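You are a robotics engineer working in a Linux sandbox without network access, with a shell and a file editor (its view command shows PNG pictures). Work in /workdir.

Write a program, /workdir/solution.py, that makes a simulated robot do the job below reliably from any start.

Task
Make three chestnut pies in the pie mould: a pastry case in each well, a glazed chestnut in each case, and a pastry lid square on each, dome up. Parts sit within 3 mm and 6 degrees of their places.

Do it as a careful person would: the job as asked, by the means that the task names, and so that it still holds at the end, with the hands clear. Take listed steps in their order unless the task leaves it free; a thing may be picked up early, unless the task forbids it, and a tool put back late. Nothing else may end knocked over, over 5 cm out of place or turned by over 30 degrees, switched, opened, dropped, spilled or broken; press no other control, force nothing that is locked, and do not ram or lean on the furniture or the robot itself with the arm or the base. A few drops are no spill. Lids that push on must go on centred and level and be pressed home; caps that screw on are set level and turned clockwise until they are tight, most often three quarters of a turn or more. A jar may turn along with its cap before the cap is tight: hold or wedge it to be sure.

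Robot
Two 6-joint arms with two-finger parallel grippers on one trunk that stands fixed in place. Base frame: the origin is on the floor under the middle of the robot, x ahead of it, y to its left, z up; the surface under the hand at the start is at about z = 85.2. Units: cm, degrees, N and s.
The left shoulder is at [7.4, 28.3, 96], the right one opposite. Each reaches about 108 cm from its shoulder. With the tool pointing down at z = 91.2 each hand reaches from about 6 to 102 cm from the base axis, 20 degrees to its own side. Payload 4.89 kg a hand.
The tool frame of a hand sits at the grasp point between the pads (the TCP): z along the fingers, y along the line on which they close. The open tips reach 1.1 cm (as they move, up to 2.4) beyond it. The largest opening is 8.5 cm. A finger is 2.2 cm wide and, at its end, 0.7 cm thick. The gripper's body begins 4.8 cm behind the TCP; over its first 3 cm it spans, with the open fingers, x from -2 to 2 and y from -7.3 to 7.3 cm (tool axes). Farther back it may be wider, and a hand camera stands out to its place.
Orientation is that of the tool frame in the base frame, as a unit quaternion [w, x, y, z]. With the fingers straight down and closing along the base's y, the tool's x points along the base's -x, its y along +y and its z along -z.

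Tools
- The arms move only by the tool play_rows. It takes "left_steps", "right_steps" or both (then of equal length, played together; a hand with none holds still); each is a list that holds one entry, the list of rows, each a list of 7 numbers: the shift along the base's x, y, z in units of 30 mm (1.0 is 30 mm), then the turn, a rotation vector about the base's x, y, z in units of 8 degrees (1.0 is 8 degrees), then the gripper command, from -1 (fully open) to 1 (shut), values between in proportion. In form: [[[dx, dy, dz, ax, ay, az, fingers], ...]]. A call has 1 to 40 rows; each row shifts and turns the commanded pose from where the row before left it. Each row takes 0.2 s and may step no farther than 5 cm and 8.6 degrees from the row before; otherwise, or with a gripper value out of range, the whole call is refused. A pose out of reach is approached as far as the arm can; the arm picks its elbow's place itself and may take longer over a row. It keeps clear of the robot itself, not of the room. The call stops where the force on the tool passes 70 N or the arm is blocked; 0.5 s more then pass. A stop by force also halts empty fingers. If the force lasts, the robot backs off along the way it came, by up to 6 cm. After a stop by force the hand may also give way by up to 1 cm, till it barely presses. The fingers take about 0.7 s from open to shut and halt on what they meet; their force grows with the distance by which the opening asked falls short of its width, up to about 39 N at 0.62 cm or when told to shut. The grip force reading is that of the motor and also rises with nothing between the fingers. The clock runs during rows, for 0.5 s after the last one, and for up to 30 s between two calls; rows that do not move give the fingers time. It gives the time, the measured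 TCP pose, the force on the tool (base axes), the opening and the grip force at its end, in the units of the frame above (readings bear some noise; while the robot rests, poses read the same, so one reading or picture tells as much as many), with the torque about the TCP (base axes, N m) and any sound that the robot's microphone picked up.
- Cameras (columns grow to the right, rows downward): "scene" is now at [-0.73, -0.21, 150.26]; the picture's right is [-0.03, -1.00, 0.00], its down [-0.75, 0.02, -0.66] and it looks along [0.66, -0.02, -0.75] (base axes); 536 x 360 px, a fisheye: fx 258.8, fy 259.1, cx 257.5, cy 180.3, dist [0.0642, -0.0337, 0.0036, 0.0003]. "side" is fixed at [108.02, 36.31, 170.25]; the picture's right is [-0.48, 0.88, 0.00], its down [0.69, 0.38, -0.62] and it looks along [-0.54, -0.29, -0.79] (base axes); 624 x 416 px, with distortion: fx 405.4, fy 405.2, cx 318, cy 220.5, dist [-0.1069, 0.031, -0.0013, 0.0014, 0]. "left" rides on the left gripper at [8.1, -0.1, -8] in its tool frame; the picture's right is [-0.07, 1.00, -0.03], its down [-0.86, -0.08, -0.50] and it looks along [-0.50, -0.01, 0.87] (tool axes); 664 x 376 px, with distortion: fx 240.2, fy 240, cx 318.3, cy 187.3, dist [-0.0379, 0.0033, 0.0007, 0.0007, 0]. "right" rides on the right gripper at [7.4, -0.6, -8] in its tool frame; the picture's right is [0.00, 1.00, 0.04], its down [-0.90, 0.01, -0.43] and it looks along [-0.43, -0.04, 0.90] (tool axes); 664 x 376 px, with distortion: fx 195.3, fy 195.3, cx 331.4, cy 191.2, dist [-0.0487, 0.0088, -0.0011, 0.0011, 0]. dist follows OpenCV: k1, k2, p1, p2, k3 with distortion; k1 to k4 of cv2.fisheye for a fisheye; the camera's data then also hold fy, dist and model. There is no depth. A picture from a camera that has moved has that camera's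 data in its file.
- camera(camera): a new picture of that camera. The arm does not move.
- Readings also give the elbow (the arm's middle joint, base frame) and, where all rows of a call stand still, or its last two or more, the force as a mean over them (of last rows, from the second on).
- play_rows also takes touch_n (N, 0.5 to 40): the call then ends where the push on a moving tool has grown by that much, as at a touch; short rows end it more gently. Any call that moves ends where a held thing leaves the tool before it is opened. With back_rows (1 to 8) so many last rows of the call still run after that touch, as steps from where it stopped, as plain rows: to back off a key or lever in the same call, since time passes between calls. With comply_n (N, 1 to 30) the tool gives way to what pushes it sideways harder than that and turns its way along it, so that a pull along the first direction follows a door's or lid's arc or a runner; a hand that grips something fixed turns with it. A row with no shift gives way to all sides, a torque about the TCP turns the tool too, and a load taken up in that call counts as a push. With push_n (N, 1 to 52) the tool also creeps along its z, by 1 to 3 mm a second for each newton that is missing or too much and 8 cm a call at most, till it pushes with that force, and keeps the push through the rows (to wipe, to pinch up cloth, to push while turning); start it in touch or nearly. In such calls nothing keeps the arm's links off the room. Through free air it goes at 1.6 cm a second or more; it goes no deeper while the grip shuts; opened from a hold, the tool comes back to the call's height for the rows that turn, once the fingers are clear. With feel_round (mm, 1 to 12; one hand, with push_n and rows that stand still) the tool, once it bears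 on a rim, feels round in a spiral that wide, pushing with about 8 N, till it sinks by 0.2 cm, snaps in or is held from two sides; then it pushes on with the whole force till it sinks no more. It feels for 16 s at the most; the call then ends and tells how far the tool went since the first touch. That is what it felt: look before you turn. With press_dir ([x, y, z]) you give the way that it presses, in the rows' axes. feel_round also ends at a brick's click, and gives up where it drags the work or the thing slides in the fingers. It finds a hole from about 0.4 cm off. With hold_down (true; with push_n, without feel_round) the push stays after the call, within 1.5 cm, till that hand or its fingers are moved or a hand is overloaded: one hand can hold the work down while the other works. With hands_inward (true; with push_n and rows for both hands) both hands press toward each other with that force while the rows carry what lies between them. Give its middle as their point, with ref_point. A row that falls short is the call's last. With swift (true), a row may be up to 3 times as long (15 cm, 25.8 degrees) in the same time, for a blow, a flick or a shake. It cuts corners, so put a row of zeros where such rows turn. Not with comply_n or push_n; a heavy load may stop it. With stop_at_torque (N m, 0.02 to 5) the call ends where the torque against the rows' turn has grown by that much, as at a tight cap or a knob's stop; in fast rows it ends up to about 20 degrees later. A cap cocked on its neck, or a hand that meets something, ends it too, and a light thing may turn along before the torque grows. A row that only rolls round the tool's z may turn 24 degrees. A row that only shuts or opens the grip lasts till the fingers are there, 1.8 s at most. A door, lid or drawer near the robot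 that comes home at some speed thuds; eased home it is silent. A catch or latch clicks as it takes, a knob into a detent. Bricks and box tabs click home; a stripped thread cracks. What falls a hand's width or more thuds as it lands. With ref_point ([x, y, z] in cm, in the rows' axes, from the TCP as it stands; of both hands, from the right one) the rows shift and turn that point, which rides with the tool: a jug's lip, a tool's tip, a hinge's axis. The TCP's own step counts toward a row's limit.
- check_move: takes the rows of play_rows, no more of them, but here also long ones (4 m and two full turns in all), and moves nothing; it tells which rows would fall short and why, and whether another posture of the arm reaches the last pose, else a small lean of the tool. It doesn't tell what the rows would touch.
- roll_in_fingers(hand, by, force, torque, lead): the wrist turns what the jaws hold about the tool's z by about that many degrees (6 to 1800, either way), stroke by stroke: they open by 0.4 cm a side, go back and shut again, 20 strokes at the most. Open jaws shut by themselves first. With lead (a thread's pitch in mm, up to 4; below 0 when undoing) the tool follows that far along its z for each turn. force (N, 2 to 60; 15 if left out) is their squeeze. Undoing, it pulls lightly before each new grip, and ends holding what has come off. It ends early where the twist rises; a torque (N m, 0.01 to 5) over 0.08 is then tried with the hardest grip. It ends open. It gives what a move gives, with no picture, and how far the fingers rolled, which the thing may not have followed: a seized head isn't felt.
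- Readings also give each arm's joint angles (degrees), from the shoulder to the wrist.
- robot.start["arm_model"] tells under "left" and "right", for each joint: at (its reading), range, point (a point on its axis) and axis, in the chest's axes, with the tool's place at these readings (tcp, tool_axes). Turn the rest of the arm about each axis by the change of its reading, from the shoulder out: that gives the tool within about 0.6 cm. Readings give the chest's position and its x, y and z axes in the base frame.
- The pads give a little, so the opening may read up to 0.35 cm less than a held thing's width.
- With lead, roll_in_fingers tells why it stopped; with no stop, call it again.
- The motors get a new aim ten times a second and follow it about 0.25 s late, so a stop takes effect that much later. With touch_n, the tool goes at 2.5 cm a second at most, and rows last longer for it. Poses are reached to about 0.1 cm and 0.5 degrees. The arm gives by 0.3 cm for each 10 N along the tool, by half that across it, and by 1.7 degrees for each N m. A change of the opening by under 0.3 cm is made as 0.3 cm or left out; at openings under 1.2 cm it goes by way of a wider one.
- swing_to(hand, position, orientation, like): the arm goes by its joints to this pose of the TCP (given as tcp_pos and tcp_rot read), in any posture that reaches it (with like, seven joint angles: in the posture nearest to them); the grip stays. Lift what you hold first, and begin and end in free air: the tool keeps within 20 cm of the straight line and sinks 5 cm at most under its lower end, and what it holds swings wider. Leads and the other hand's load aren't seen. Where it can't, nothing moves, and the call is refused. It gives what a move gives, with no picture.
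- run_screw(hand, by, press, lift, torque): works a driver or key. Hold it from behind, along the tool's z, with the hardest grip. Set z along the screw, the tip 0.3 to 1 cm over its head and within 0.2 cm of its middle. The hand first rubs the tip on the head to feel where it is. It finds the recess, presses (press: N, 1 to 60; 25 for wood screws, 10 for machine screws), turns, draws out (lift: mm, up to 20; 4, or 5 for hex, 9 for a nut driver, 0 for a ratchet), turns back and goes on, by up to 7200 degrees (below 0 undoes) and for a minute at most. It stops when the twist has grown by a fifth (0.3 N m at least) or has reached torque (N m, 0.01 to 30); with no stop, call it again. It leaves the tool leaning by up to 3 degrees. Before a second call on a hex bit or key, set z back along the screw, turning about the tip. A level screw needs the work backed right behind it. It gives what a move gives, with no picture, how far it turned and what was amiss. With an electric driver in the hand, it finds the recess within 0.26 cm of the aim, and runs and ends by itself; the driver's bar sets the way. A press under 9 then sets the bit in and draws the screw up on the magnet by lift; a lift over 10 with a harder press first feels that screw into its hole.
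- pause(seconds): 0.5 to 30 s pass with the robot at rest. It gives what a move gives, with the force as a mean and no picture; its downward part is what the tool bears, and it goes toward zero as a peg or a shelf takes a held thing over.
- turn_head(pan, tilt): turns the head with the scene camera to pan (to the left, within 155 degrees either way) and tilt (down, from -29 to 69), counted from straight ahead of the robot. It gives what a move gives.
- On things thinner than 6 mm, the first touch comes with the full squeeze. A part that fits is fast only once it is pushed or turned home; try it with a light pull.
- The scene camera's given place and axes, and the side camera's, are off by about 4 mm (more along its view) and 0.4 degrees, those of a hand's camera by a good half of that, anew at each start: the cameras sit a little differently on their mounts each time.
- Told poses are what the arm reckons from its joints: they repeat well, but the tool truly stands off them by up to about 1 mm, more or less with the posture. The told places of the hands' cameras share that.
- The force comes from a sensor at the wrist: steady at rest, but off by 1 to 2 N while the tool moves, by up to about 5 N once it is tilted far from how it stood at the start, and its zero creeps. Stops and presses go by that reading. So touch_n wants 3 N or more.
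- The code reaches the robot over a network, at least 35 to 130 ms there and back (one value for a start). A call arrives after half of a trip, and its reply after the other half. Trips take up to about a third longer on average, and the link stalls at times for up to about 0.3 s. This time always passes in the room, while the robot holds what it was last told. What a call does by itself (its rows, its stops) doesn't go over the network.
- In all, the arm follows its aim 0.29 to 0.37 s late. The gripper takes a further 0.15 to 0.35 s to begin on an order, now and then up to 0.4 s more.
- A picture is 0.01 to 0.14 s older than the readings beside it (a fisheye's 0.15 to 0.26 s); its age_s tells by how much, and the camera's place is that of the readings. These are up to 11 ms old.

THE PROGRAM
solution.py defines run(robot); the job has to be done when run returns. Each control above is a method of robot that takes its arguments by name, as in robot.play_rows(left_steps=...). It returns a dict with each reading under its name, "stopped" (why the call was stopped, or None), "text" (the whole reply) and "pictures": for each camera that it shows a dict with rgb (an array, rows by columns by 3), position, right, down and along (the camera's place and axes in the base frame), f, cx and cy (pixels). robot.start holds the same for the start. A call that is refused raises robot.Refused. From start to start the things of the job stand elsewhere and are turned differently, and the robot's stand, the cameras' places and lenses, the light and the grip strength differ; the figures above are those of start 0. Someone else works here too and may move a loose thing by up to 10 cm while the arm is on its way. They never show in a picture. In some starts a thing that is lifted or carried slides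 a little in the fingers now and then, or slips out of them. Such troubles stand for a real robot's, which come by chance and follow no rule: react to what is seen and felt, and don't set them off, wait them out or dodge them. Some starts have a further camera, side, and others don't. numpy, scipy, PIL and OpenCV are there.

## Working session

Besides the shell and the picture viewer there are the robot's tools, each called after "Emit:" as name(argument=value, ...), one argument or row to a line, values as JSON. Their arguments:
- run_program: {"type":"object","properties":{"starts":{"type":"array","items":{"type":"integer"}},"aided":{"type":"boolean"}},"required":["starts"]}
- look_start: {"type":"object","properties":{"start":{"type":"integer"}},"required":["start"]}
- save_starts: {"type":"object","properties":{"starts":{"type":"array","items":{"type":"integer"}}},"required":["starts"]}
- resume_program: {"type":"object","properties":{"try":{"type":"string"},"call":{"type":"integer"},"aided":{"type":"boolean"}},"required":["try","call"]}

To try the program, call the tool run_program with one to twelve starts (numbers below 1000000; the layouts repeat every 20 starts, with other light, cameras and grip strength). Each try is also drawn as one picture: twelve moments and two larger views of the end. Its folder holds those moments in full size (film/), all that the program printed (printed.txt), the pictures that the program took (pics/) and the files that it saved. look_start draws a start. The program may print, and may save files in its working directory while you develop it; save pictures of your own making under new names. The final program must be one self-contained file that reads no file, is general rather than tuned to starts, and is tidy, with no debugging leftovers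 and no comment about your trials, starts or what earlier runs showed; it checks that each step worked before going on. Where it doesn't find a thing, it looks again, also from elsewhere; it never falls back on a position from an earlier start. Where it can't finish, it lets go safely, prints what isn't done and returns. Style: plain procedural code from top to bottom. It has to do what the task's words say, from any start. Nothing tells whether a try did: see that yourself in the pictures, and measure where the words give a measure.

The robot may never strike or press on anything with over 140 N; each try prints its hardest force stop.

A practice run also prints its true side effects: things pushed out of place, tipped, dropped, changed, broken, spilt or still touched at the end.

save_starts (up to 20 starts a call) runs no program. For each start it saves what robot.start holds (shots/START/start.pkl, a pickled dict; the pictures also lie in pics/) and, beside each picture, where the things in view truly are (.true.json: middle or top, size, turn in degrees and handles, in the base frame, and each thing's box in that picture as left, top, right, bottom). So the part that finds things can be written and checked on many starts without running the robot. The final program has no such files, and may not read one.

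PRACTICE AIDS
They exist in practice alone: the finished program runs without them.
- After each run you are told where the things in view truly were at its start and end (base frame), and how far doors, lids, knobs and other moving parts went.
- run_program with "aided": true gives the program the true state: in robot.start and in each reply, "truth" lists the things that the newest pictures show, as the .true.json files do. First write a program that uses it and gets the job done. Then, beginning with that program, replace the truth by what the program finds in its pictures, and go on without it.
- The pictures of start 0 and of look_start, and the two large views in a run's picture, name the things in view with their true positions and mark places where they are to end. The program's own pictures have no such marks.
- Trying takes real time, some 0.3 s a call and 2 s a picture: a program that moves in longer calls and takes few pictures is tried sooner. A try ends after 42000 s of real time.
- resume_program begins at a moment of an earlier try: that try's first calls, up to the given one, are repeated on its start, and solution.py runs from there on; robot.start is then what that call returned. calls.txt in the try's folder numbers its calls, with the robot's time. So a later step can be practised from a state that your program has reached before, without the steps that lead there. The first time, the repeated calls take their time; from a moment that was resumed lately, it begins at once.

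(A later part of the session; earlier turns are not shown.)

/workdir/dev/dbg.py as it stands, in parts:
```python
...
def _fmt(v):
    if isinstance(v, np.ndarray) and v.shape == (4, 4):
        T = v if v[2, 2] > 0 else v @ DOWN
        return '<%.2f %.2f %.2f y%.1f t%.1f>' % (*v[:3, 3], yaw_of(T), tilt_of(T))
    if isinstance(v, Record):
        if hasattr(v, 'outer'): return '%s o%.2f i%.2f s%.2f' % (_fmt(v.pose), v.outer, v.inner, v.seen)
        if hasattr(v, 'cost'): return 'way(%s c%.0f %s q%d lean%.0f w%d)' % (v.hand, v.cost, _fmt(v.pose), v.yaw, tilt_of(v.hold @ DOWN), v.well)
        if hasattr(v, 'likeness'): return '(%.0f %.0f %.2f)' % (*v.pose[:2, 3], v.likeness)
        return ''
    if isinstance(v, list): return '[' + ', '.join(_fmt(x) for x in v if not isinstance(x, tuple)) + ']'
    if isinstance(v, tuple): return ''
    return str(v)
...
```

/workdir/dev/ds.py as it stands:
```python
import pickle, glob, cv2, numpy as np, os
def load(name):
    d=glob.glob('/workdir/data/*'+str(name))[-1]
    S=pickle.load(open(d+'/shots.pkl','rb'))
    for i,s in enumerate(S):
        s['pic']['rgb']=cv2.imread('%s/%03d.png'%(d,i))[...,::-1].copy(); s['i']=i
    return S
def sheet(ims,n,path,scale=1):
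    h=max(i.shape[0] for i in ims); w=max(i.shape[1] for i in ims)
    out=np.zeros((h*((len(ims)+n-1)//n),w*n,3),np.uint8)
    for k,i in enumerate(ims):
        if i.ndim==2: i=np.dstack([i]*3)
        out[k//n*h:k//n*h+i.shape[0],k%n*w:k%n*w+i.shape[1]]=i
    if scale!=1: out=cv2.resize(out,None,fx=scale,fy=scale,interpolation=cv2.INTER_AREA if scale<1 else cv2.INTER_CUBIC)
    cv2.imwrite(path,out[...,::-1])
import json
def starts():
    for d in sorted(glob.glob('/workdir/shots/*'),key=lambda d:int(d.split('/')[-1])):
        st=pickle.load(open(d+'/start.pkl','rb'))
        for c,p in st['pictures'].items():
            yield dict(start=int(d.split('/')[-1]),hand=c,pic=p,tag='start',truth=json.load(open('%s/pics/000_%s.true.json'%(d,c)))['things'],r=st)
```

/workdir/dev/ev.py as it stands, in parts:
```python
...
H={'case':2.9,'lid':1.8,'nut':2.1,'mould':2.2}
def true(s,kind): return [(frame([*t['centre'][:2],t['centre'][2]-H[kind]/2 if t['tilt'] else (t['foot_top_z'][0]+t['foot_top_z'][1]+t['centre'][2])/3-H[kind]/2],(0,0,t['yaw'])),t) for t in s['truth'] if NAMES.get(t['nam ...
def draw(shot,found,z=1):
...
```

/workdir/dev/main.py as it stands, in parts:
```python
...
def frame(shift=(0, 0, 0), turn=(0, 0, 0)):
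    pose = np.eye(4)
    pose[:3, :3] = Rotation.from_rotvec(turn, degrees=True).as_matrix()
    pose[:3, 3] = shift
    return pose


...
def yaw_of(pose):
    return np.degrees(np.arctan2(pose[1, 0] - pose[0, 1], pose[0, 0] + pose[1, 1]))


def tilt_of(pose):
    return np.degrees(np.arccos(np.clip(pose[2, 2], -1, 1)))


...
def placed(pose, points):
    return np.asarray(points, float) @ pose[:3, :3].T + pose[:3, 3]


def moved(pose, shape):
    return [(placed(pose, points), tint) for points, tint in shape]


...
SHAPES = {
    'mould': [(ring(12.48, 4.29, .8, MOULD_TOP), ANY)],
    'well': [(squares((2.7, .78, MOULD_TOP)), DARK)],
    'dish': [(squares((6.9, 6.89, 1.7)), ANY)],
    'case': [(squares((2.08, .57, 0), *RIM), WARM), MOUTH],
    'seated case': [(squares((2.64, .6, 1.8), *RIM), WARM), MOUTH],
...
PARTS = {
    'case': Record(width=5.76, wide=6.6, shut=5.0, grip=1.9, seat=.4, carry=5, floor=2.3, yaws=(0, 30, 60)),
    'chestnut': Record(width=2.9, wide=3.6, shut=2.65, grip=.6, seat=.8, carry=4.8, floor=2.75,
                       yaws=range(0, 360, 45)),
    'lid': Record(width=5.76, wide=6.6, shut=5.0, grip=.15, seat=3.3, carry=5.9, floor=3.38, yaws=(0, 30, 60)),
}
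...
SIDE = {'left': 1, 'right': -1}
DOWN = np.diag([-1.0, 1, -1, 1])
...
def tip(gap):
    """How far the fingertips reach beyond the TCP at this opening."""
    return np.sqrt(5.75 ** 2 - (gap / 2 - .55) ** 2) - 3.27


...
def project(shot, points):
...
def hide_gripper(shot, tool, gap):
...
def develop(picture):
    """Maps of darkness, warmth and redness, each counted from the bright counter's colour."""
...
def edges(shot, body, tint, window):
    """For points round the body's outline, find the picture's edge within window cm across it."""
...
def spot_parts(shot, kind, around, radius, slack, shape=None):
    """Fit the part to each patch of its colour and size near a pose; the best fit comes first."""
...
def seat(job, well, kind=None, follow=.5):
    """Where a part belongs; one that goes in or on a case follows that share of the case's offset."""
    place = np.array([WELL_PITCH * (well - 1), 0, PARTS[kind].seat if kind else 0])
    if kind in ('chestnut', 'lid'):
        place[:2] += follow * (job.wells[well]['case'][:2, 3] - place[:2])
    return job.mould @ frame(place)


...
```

Emit:
run_program(
  starts=[200,219],
  aided=true,
)

```text
start 200: the program ran to its end; ended at 892 s after 549 calls; force stops 0; side effects: none; picture: runs/019_start200/film.png
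truly, at the start (base frame, cm): pie mould middle [61.5, -2.7, 86.3], turned 35.0 degrees; pastry case middle [79.7, 35.4, 86.7], turned -47.0 degrees; glazed chestnut middle [52.4, 9.7, 86.8], turned 168.0 degrees; pastry lid middle [77.1, 16.1, 86.7], turned 85.0 degrees; pastry case middle [61.2, 16.4, 86.7], turned 159.0 degrees; glazed chestnut middle [51.1, 16.3, 86.8], turned 10.0 degrees; pastry lid middle [39.0, -8.6, 86.7], turned 106.0 degrees; pastry case middle [35.5, -0.9, 87.3], turned 52.0 degrees; glazed chestnut middle [46.2, 13.3, 86.8], turned -117.0 degrees; pastry lid middle [41.4, -18.1, 86.7], turned 159.0 degrees; green board middle [40.1, -8.9, 85.5], turned 21.0 degrees; shallow chestnut dish middle [49.4, 12.3, 86.0], turned 28.0 degrees; blue board middle [71.1, 22.1, 85.5], turned 50.0 degrees; small pan support middle [84.8, -11.9, 87.9], turned 75.0 degrees; large pan support middle [84.3, -34.0, 87.9], turned 18.0 degrees
truly, at the end (base frame, cm): pie mould middle [61.5, -2.7, 86.3], turned 35.0 degrees; pastry case middle [68.3, 1.8, 87.1], turned -145.0 degrees; glazed chestnut middle [68.1, 2.0, 87.1], turned -146.0 degrees; pastry lid middle [58.3, -7.5, 89.1], turned 35.0 degrees; pastry case middle [61.7, -2.7, 87.1], turned 125.0 degrees; glazed chestnut middle [61.6, -2.6, 87.1], turned -22.0 degrees; pastry lid middle [55.0, -7.8, 90.3], turned 123.0 degrees; pastry case middle [54.8, -7.4, 87.1], turned 35.0 degrees; glazed chestnut middle [54.6, -7.6, 87.1], turned -143.0 degrees; pastry lid middle [62.5, -9.7, 87.8], turned 146.0 degrees
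truly, parts that move: scale power button slides from 0 (shut) to 2 (open) mm: -0 at the start, -0 to -0 on the way, -0 at the end; scale tare button slides from 0 (shut) to 2 (open) mm: -0 at the start, -0 to -0 on the way, -0 at the end
trying again: the mould is not where it was
trying again: the mould is not where it was
trying again: the mould is not where it was
trying again: the mould is not where it was
trying again: the mould is not where it was
trying again: the mould is not where it was
trying again: the mould is not where it was
trying again: the mould is not where it was
trying again: the mould is not where it was
trying again: the mould is not where it was
trying again: the mould is not where it was
trying again: the mould is not where it was
trying again: the mould is not where it was
trying again: the mould is not where it was
trying again: the mould is not where it was
not done: no lid at its place in well 1
not done: no lid at its place in well 2
not done: the chestnut in well 3 is off its place
not done: no lid at its place in well 3
ca FOLL touch ca ca ch ch NUDG NUDG NUDG NUDG NUDG NUDG NUDG NUDG ch DRAW !pick ch NUDG NUDG NUDG ch DRAW !pick ch NUDG NUDG NUDG NUDG li !check li li touch !check li li FOLL SET_ li FOLL SET_ li touch !check li li li li li li FOLL li FOLL li FOLL li FOLL li FOLL li FOLL li FOLL li FOLL li FOLL li FOLL li FOLL li FOLL li FOLL
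0.01,-0.12 -0.03,0.02 | 0.01,-0.12 0.11,0.03 | -0.14,-0.11 -0.17,-0.38

start 219: the program ran to its end; ended at 710 s after 468 calls; force stops 0; side effects: none; picture: runs/019_start219/film.png
truly, at the start (base frame, cm): pie mould middle [83.9, -8.9, 86.1], turned 76.0 degrees; pastry case middle [74.7, -36.3, 87.0], turned -159.0 degrees; glazed chestnut middle [74.2, -11.1, 86.5], turned -116.0 degrees; pastry lid middle [71.1, 12.3, 86.5], turned -87.0 degrees; pastry case middle [67.7, 4.3, 86.4], turned -169.0 degrees; glazed chestnut middle [68.1, -8.2, 86.5], turned -170.0 degrees; pastry lid middle [80.7, 12.1, 86.5], turned 12.0 degrees; pastry case middle [66.6, -35.8, 87.0], turned 23.0 degrees; glazed chestnut middle [67.1, -13.0, 86.5], turned -176.0 degrees; pastry lid middle [86.5, -36.6, 86.5], turned 139.0 degrees; green board middle [76.0, -34.5, 85.3], turned 92.0 degrees; blue board middle [69.7, 14.4, 85.3], turned 88.0 degrees; shallow chestnut dish middle [69.5, -10.7, 85.8], turned 75.0 degrees
truly, at the end (base frame, cm): pie mould middle [81.2, -14.9, 86.1], turned 77.0 degrees; pastry case middle [81.3, -14.7, 86.8], turned 169.0 degrees; glazed chestnut middle [79.1, -22.2, 86.8], turned -87.0 degrees; pastry lid middle [71.1, 12.3, 86.5], turned -87.0 degrees; pastry case middle [79.4, -22.8, 86.8], turned 167.0 degrees; glazed chestnut middle [74.2, -18.4, 86.2], turned 144.0 degrees; pastry lid middle [80.7, 12.1, 86.5], turned 12.0 degrees; pastry case middle [81.4, -14.8, 89.5], turned -11.0 degrees; glazed chestnut middle [80.1, -23.5, 88.1], turned 82.0 degrees; pastry lid middle [86.5, -36.6, 86.5], turned 139.0 degrees
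truly, parts that move: scale power button slides from 0 (shut) to 2 (open) mm: -0 at the start, -0 to -0 on the way, -0 at the end; scale tare button slides from 0 (shut) to 2 (open) mm: -0 at the start, -0 to -0 on the way, -0 at the end
trying again: the views of the mould do not agree
trying again: the mould is not where it was
trying again: the fingers met something on the way to a chestnut
trying again: the mould is not where it was
trying again: the fingers met something on the way to a chestnut
trying again: the fingers met something on the way to a chestnut
trying again: the fingers met something on the way to a chestnut
trying again: the fingers met something on the way to a chestnut
trying again: the fingers met something on the way to a chestnut
trying again: the fingers met something on the way to a chestnut
trying again: the fingers met something on the way to a chestnut
trying again: the fingers met something on the way to a chestnut
trying again: the fingers met something on the way to a chestnut
trying again: the fingers met something on the way to a chestnut
trying again: the fingers met something on the way to a chestnut
trying again: the fingers met something on the way to a chestnut
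trying again: the fingers met something on the way to a chestnut
trying again: the fingers met something on the way to a chestnut
trying again: the fingers met something on the way to a chestnut
trying again: the fingers met something on the way to a chestnut
not done: no case at its place in well 1
not done: no chestnut at its place in well 1
not done: no lid at its place in well 1
not done: no case at its place in well 2
not done: no chestnut at its place in well 2
not done: no lid at its place in well 2
not done: no chestnut at its place in well 3
not done: no lid at its place in well 3
ca FOLL ca FOLL touch !check ca !check !check ca !check slip ca slip slip !place ca !place ca slip touch !check ca ca ca ca ca ca ch slip !place ch DRAW !pick ch FOLL ch DRAW touch ch DRAW !pick ch touch FOLL ch DRAW touch ch touch ch DRAW touch ch touch ch touch ch touch ch DRAW touch ch DRAW touch ch DRAW touch ch DRAW touch ch touch ch !pick ch DRAW touch ch DRAW touch ch DRAW touch ch DRAW touch ch DRAW touch ch !pick ch !pick
 |  | 0.08,-0.04
```

```bash
cd /workdir; sed -n 1,112p runs/019_start200/log.txt | cut -c1-190
```

```text
10   pic 0 overviews
10    spot_mould  -> <62.44 -2.43 84.99 y-145.3 t0.0> o0.96 i0.90 s1.00
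10   pic 1 overviews
10    spot_parts case -> [<36.35 -0.80 85.49 y53.9 t0.0> o0.70 i0.82 s1.00, <61.91 16.84 85.49 y62.1 t0.0> o0.71 i0.62 s1.00, <38.71 -8.13 85.49 y15.2 t0.0> o0.89 i0.23 s1.00, <80.36 36.04 8
10 BRING  case [(36 -1 0.82), (62 17 0.62), (39 -8 0.23), (80 36 0.62), (41 -17 0.22)] 0.16
10 CALIBRATE 
10 FOLLOW_MOULD 
17   pic 2 follow_mould
17    spot_mould  -> <61.41 -2.95 84.94 y34.7 t0.0> o0.61 i0.90 s1.00
21   pic 3 calibrate
25   pic 4 calibrate
29   pic 5 calibrate
39    STOP stopped in row 17 (left hand): the force on the tool changed by as muc [-0.2, -0.4, 0.8] <54.74 -7.30 89.09 y-55.7 t0.3>
39    calibrated <61.48 -2.70 85.15 y-145.4 t0.0> [ 0.16  0.03 -0.12] <61.48 -2.70 85.01 y-145.4 t0.0> o0.63 i0.92 s0.97
43   pic 6 bring
43    spot_parts case -> [<35.37 -0.95 85.95 y51.4 t2.3> o0.94 i0.72 s1.00, <38.40 -8.23 84.66 y18.1 t7.7> o0.62 i0.17 s1.00, <28.61 8.17 85.15 y59.0 t7.6> o0.05 i0.27 s0.74]
43    spot_parts chestnut -> [<28.58 7.72 85.50 y47.5 t0.0> o0.28 i0.28 s1.00, <25.54 8.23 85.49 y1.7 t0.0> o0.26 i0.26 s0.78]
43    spot_parts lid -> [<38.87 -8.48 86.09 y16.5 t0.4> o0.96 i0.85 s1.00, <35.42 -1.50 85.72 y51.5 t2.6> o0.78 i0.12 s1.00, <27.95 9.70 85.08 y-1.7 t2.4> o0.10 i0.21 s0.74]
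43 PICK  case way(left c0 <35.37 -0.95 85.95 y51.4 t0.0> q270 lean0 w2) 
45   pic 7 pick
47    grip 6.60 6.64 0.0 [0.4, -0.2, -0.2] <35.42 -0.98 92.41 y-38.6 t0.1>
52    grip 5.00 5.13 2.8 [0.0, -0.2, 2.4] <35.42 -0.94 89.95 y-38.6 t0.1>
52    pick  -> True
52 PLACE  case way(left c0 <35.37 -0.95 85.95 y51.4 t0.0> q270 lean0 w2)
57   pic 8 place
57    in_hand <-0.22 -0.01 0.05 y0.3 t1.7> <54.64 -7.10 90.19 y-54.9 t1.7> o0.96 i0.68 s0.65 5.13 1.6
57    track True <61.52 -2.65 85.15 y-145.4 t0.0> o0.60 i0.97 s0.79
63    grip 6.40 6.4 0.0 [0.1, -0.2, 0.3] <54.87 -7.37 89.68 y-55.6 t1.8>
65    place  -> True
66   pic 9 inspect
66    track True <61.48 -2.67 85.15 y-145.3 t0.0> o0.65 i0.92 s1.00
66    spot_parts case -> [<54.85 -7.38 85.55 y34.5 t0.0> o0.74 i0.93 s1.00]
66    inspect ('case', 2) <-0.07 0.11 0.40 y179.8 t0.0> <54.79 -7.41 85.71 y34.4 t1.6> o0.93 i0.85 s1.00
66    check  -> True
66 BRING  case [(62 17 0.62), (39 -8 0.23), (80 36 0.62), (41 -17 0.22)] 0.16
70   pic 10 bring
70    spot_parts case -> [<61.16 16.35 85.09 y-20.7 t1.5> o0.96 i0.88 s1.00, <75.35 16.35 85.16 y-6.3 t5.6> o0.40 i0.39 s1.00]
70    spot_parts chestnut -> [<51.19 16.28 85.89 y8.4 t0.0> o0.97 i0.97 s1.00, <52.45 9.62 85.60 y166.5 t0.0> o0.92 i0.92 s1.00]
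70    spot_parts lid -> [<61.77 15.75 85.19 y69.2 t5.6> o0.52 i0.24 s1.00, <76.06 16.12 85.74 y-5.5 t2.6> o0.30 i0.20 s1.00, <51.55 16.42 85.51 y33.1 t1.6> o0.01 i0.45 s1.00]
70 PICK  case way(left c0 <61.16 16.35 85.09 y-20.7 t0.0> q0 lean0 w1) 
73   pic 11 pick
75    grip 6.60 6.59 0.0 [0.5, -0.1, 0.4] <61.20 16.34 91.73 y-20.9 t0.1>
80    grip 5.00 5.08 2.4 [0.0, -0.4, 1.8] <61.26 16.43 89.15 y-20.9 t0.2>
80    pick  -> True
80 PLACE  case way(left c0 <61.16 16.35 85.09 y-20.7 t0.0> q0 lean0 w1)
84   pic 12 place
84    in_hand <-0.23 0.01 0.26 y-0.0 t1.0> <61.40 -2.46 90.42 y-55.3 t1.2> o0.94 i0.79 s0.64 5.08 2.9
84    track True <61.47 -2.72 85.15 y-145.3 t0.0> o0.78 i0.80 s0.78
91    grip 6.40 6.48 0.0 [-0.3, -0.5, -0.2] <61.59 -2.85 89.64 y-55.3 t0.8>
92    place  -> True
94   pic 13 inspect
94    track True <61.49 -2.69 85.15 y-145.4 t0.0> o0.82 i0.80 s1.00
94    spot_parts case -> [<61.52 -2.80 85.55 y34.7 t0.0> o0.66 i0.91 s1.00]
94    inspect ('case', 1) <0.04 0.11 0.40 y-180.0 t0.0> <61.47 -2.77 85.79 y34.7 t0.4> o0.93 i0.83 s1.00
94    check  -> True
94 BRING  case [(39 -8 0.23), (80 36 0.62), (41 -17 0.22)] 0.16
100   pic 14 bring
100    spot_parts case -> [<79.56 35.30 85.19 y42.9 t2.7> o0.94 i0.88 s1.00]
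100    spot_parts lid -> [<80.20 34.89 85.08 y42.9 t4.1> o0.70 i0.23 s1.00]
100 PICK  case way(left c1 <79.56 35.30 85.19 y42.9 t0.0> q0 lean0 w0) 
103   pic 15 pick
104    grip 6.60 6.64 0.1 [-0.4, -0.6, 0.3] <79.57 35.26 91.79 y42.8 t0.1>
110    grip 5.00 5.13 3.3 [0.2, -0.1, 2.1] <79.64 35.35 89.27 y43.3 t0.1>
110    pick  -> True
110 PLACE  case way(left c1 <79.56 35.30 85.19 y42.9 t0.0> q0 lean0 w0)
116   pic 16 place
116    in_hand <-0.15 -0.02 0.18 y0.3 t1.3> <68.13 2.09 90.27 y-55.1 t1.3> o0.90 i0.76 s0.64 5.13 2.0
116    track True <61.48 -2.73 85.15 y-145.4 t0.0> o0.85 i0.72 s0.79
122    grip 6.40 6.4 0.0 [-0.7, -0.6, -0.2] <68.25 1.90 89.67 y-55.8 t1.3>
124    place  -> True
126   pic 17 inspect
126    track True <61.43 -2.72 85.15 y-145.5 t0.0> o0.87 i0.71 s1.00
126    spot_parts case -> [<68.26 1.87 85.55 y34.3 t0.0> o0.59 i0.91 s1.00]
126    inspect ('case', 0) <-0.03 0.09 0.40 y179.8 t0.0> <68.19 1.88 85.82 y34.4 t1.1> o0.92 i0.85 s1.00
126    check  -> True
133   pic 18 overviews
133    spot_parts chestnut -> [<47.04 13.77 85.65 y11.5 t0.0> o0.61 i0.61 s1.00, <52.07 16.53 85.65 y9.3 t0.0> o0.58 i0.58 s1.00, <65.78 -53.23 85.65 y149.2 t0.0> o0.55 i0.55 s1.00, <33.36 -
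133 BRING  chestnut [(47 14 0.41), (52 17 0.38), (66 -53 0.35), (33 -50 0.28), (53 10 0.27), (17 -12 0.27)] 0.16
142   pic 19 bring
142    spot_parts case -> [<18.54 -10.01 85.52 y-0.0 t1.9> o0.36 i0.12 s1.00]
142    spot_parts chestnut -> [<16.99 -10.42 85.71 y135.2 t0.0> o0.39 i0.39 s1.00]
142    spot_parts lid -> [<18.77 -9.97 85.82 y-1.1 t11.4> o0.34 i0.26 s1.00]
142 BRING  chestnut [(47 14 0.41), (52 17 0.38), (66 -53 0.35), (33 -50 0.28), (53 10 0.27)] 0.16
147   pic 20 bring
147    spot_parts case -> [<36.65 19.03 85.65 y67.5 t2.1> o0.14 i0.14 s0.79]
147    spot_parts chestnut -> [<52.44 9.69 85.66 y167.4 t0.0> o0.99 i0.99 s1.00, <46.25 13.29 85.50 y-116.8 t0.0> o0.98 i0.98 s1.00, <51.30 16.17 85.60 y-113.1 t0.0> o0.97 i0.97 s1.00, <37.3
147    spot_parts lid -> [<51.70 16.87 85.69 y16.8 t2.4> o0.04 i0.26 s1.00, <36.01 18.84 86.19 y-9.6 t7.6> o0.08 i0.07 s0.93]
147 PICK  chestnut way(left c0 <46.25 13.29 85.50 y-116.8 t0.0> q90 lean0 w2) 
150   pic 21 pick
150    spot_dish  -> <49.25 12.29 85.15 y-0.0 t0.0>
152    grip 3.60 3.65 0.0 [-0.2, -0.7, 0.0] <46.27 13.34 91.82 y-26.8 t0.1>
157    grip 2.65 2.97 9.3 [-0.5, -0.4, 0.8] <46.28 13.33 88.76 y-26.2 t0.1>
157    pick  -> True
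157 PLACE  chestnut way(left c0 <46.25 13.29 85.50 y-116.8 t0.0> q90 lean0 w2)
162   pic 22 place
162    in_hand <-0.22 0.03 0.14 y-0.1 t0.0> <54.65 -7.17 90.10 y-55.8 t0.2> o0.95 i0.95 s0.60 2.97 8.4
162    track True <61.54 -2.68 85.15 y-145.4 t0.0> o0.68 i0.78 s0.80
168    grip 3.10 3.13 0.1 [0.0, -1.0, -0.5] <54.99 -7.64 90.31 y-55.1 t0.1>
170    grip 2.70 2.65 0.1 [0.0, -0.8, 0.0] <54.99 -7.64 90.31 y-55.1 t0.1>
171    place  -> True
173   pic 23 inspect
173    track True <61.52 -2.69 85.15 y-145.4 t0.0> o0.80 i0.84 s1.00
173    spot_parts chestnut -> [<55.14 -7.42 85.95 y-148.7 t0.0> o0.61 i0.61 s1.00]
173    inspect ('chestnut', 2) <-0.26 0.26 0.80 y-3.4 t0.0> <55.18 -7.25 85.95 y-19.5 t0.0> o0.52 i0.52 s1.00
173 NUDGE  2 <55.14 -7.42 85.95 y-148.7 t0.0> {}
185   pic 24 inspect
185    track True <61.54 -2.73 85.15 y-145.4 t0.0> o0.83 i0.84 s1.00
185    spot_parts chestnut -> [<54.93 -7.63 85.95 y-156.5 t0.0> o0.67 i0.67 s1.00]
185    inspect ('chestnut', 2) <0.03 0.28 0.80 y-11.2 t0.0> <54.93 -7.43 85.95 y-35.4 t0.0> o0.57 i0.57 s1.00
185 NUDGE  2 <54.93 -7.63 85.95 y-156.5 t0.0> {180: 0.15}
201   pic 25 inspect
201    track True <61.51 -2.71 85.15 y-145.5 t0.0> o0.84 i0.78 s0.54
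```

```bash
cd /workdir/dev; cat > ev2.py <<'EOF'
from ds import *; import main; from main import *
np.set_printoptions(precision=2,suppress=True,linewidth=170)
NAMES={'pastry case':'case','pastry lid':'lid','glazed chestnut':'chestnut','pie mould':'mould','shallow chestnut dish':'dish'}
H={'case':2.9,'lid':1.8,'chestnut':2.1,'mould':2.2,'dish':1.7}
def true(s,kind): return [(frame([*t['centre'][:2],t['centre'][2]-H[kind]/2 if t['tilt'] else (t['foot_top_z'][0]+t['foot_top_z'][1]+t['centre'][2])/3-H[kind]/2],(0,0,t['yaw'])),t) for t in s['truth'] or [] if NAMES.get(t['name'])==kind]
def near(s,kind,p): return min(true(s,kind),key=lambda a:norm(a[0][:3,3]-p),default=(None,None))
def F(T): return '<%.2f %.2f %.2f y%.1f t%.1f>' % (*T[:3, 3], yaw_of(T), tilt_of(T))
def shot_of(s):
    sh=develop(s['pic'])
    if s['hand'] in SIDE:
        if s.get('mount') is not None: sh.eye=sh.eye@s['mount']
        hide_gripper(sh,s['tool'],s['gap'])
    return sh
def job_of(s): return Record(mould=s['mould'],wells=s['wells'],counters={},hand=s['hand'])
def overlay(sh,shape,T,size=300,pad=.8,window=.16):
    E=[edges(sh,b,t,window) for b,t in moved(T,shape)]; uv=np.vstack([project(sh,e.points) for e in E]); w=np.concatenate([e.weight for e in E])
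    c=(uv.min(0)+uv.max(0))/2; z=size/(2*pad*(uv.max(0)-uv.min(0)).max()); A=np.c_[z*np.eye(2),size/2-z*c]
    im=cv2.warpAffine((255*(sh.lens['rgb']/255.)**.75).astype(np.uint8),A,(size,size),flags=cv2.INTER_CUBIC)
    for p,k in zip(uv*z+A[:,2],w): cv2.circle(im,tuple(int(16*x) for x in np.clip(p,-999,999)),14,(0,255,0) if k>.3 else (255,0,0),-1,cv2.LINE_AA,4)
    return im
def label(im,t): cv2.putText(im,str(t),(3,14),0,.45,(255,255,0),1,cv2.LINE_AA); return im
EOF
cat > t9.py <<'EOF'
from ev2 import *
S=load('019_start200'); ims=[]
for s in S[:62]:
    if s['tag']=='place':
        for k in PARTS:
            T,t=near(s,k,s['tool'][:3,3]-(0,0,3))
            if T is not None and norm((T-s['tool'])[:3,3])<4.6: print(s['i'],k,(inv(s['tool']@DOWN)@T)[:3,3]+(0,0,PARTS[k].grip+tip(PARTS[k].shut)),t['tilt'])
    if s['tag']=='inspect' and s['i']>20 and len(ims)<20:
        sh=shot_of(s); p=placed(s['tool'],(4,0,9)); j=job_of(s); w=min(range(3),key=lambda w:norm(seat(j,w)[:3,3]-p))
        k='lid' if 'chestnut' in j.wells[w] else 'chestnut'
        T,t=near(s,k,p); f=spot_parts(sh,k,seat(j,w,k),2.5,(1,1,0,0,0,40))
        print(s['i'],k,'true',F(inv(seat(j,w))@T),t['tilt'],'est',f and F(inv(seat(j,w))@f[0].pose))
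        ims.append(label(overlay(sh,SHAPES[k],f[0].pose if f else T,280,1.1),s['i']))
sheet(ims,5,'../v/a.png')
EOF
python t9.py
```

```text
8 case [ 0.03  0.01 -0.09] 1
12 case [-0.06  0.01  0.12] 0
16 case [ 0.11  0.01 -0.01] 0
22 chestnut [-0.01 -0.06 -0.01] 0
23 chestnut true <-0.22 0.23 0.86 y0.4 t0.0> 0 est <-0.24 0.26 0.80 y-3.2 t0.0>
24 chestnut true <0.18 0.30 0.86 y0.4 t0.0> 0 est <0.04 0.32 0.80 y-11.2 t0.0>
25 chestnut true <0.22 -0.01 0.86 y0.4 t0.0> 0 est <0.17 0.03 0.80 y-8.6 t0.0>
26 chestnut true <-0.01 0.06 0.86 y0.5 t0.0> 0 est <-0.18 0.16 0.80 y-2.1 t0.0>
27 chestnut true <0.32 0.07 0.86 y0.4 t0.0> 0 est <0.21 -0.09 0.80 y-130.8 t0.0>
28 chestnut true <-0.25 -0.02 0.86 y0.3 t0.0> 0 est <-0.42 0.04 0.80 y9.5 t0.0>
29 chestnut true <0.60 0.02 0.86 y1.4 t0.0> 0 est <0.44 0.16 0.80 y1.0 t0.0>
30 chestnut true <-0.20 0.06 0.86 y1.4 t0.0> 0 est <-0.25 0.03 0.80 y-96.9 t0.0>
31 chestnut true <0.42 0.11 0.86 y2.3 t0.0> 0 est <0.35 0.17 0.80 y-0.8 t0.0>
36 chestnut [-0.23  0.1  -0.11] 0
37 chestnut true <0.05 -0.28 0.86 y123.4 t0.0> 0 est <0.02 -0.17 0.80 y121.7 t0.0>
38 chestnut true <0.07 -0.08 0.83 y123.4 t0.0> 0 est <-0.08 -0.17 0.80 y107.7 t0.0>
39 chestnut true <0.04 0.19 0.86 y123.3 t0.0> 0 est <0.10 0.22 0.80 y-103.3 t0.0>
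40 chestnut true <0.01 -0.03 0.86 y123.3 t0.0> 0 est <-0.10 0.02 0.80 y129.7 t0.0>
45 chestnut [-0.01  0.01  0.  ] 0
46 chestnut true <-0.37 0.17 0.86 y-0.6 t0.0> 0 est <-0.29 0.30 0.80 y-14.0 t0.0>
47 chestnut true <-0.01 0.05 0.86 y-0.6 t0.0> 0 est <-0.17 0.21 0.80 y-3.0 t0.0>
48 chestnut true <0.42 0.12 0.86 y-0.6 t0.0> 0 est <0.39 0.15 0.80 y-0.8 t0.0>
49 chestnut true <0.13 0.07 0.86 y-0.6 t0.0> 0 est <-0.03 0.17 0.80 y-7.5 t0.0>
50 chestnut true <0.11 -0.12 0.86 y-0.6 t0.0> 0 est <0.03 -0.03 0.80 y-4.4 t0.0>
54 lid [ 0.05 -0.03 -0.  ] 0
55 lid true <0.01 0.33 3.35 y-179.7 t0.0> 0 est <0.01 0.30 3.30 y-179.9 t0.0>
59 lid [ 0.02  0.03 -0.07] 0
60 lid true <0.12 0.28 3.35 y-179.7 t0.0> 0 est <0.14 0.69 3.30 y-179.7 t0.0>
```

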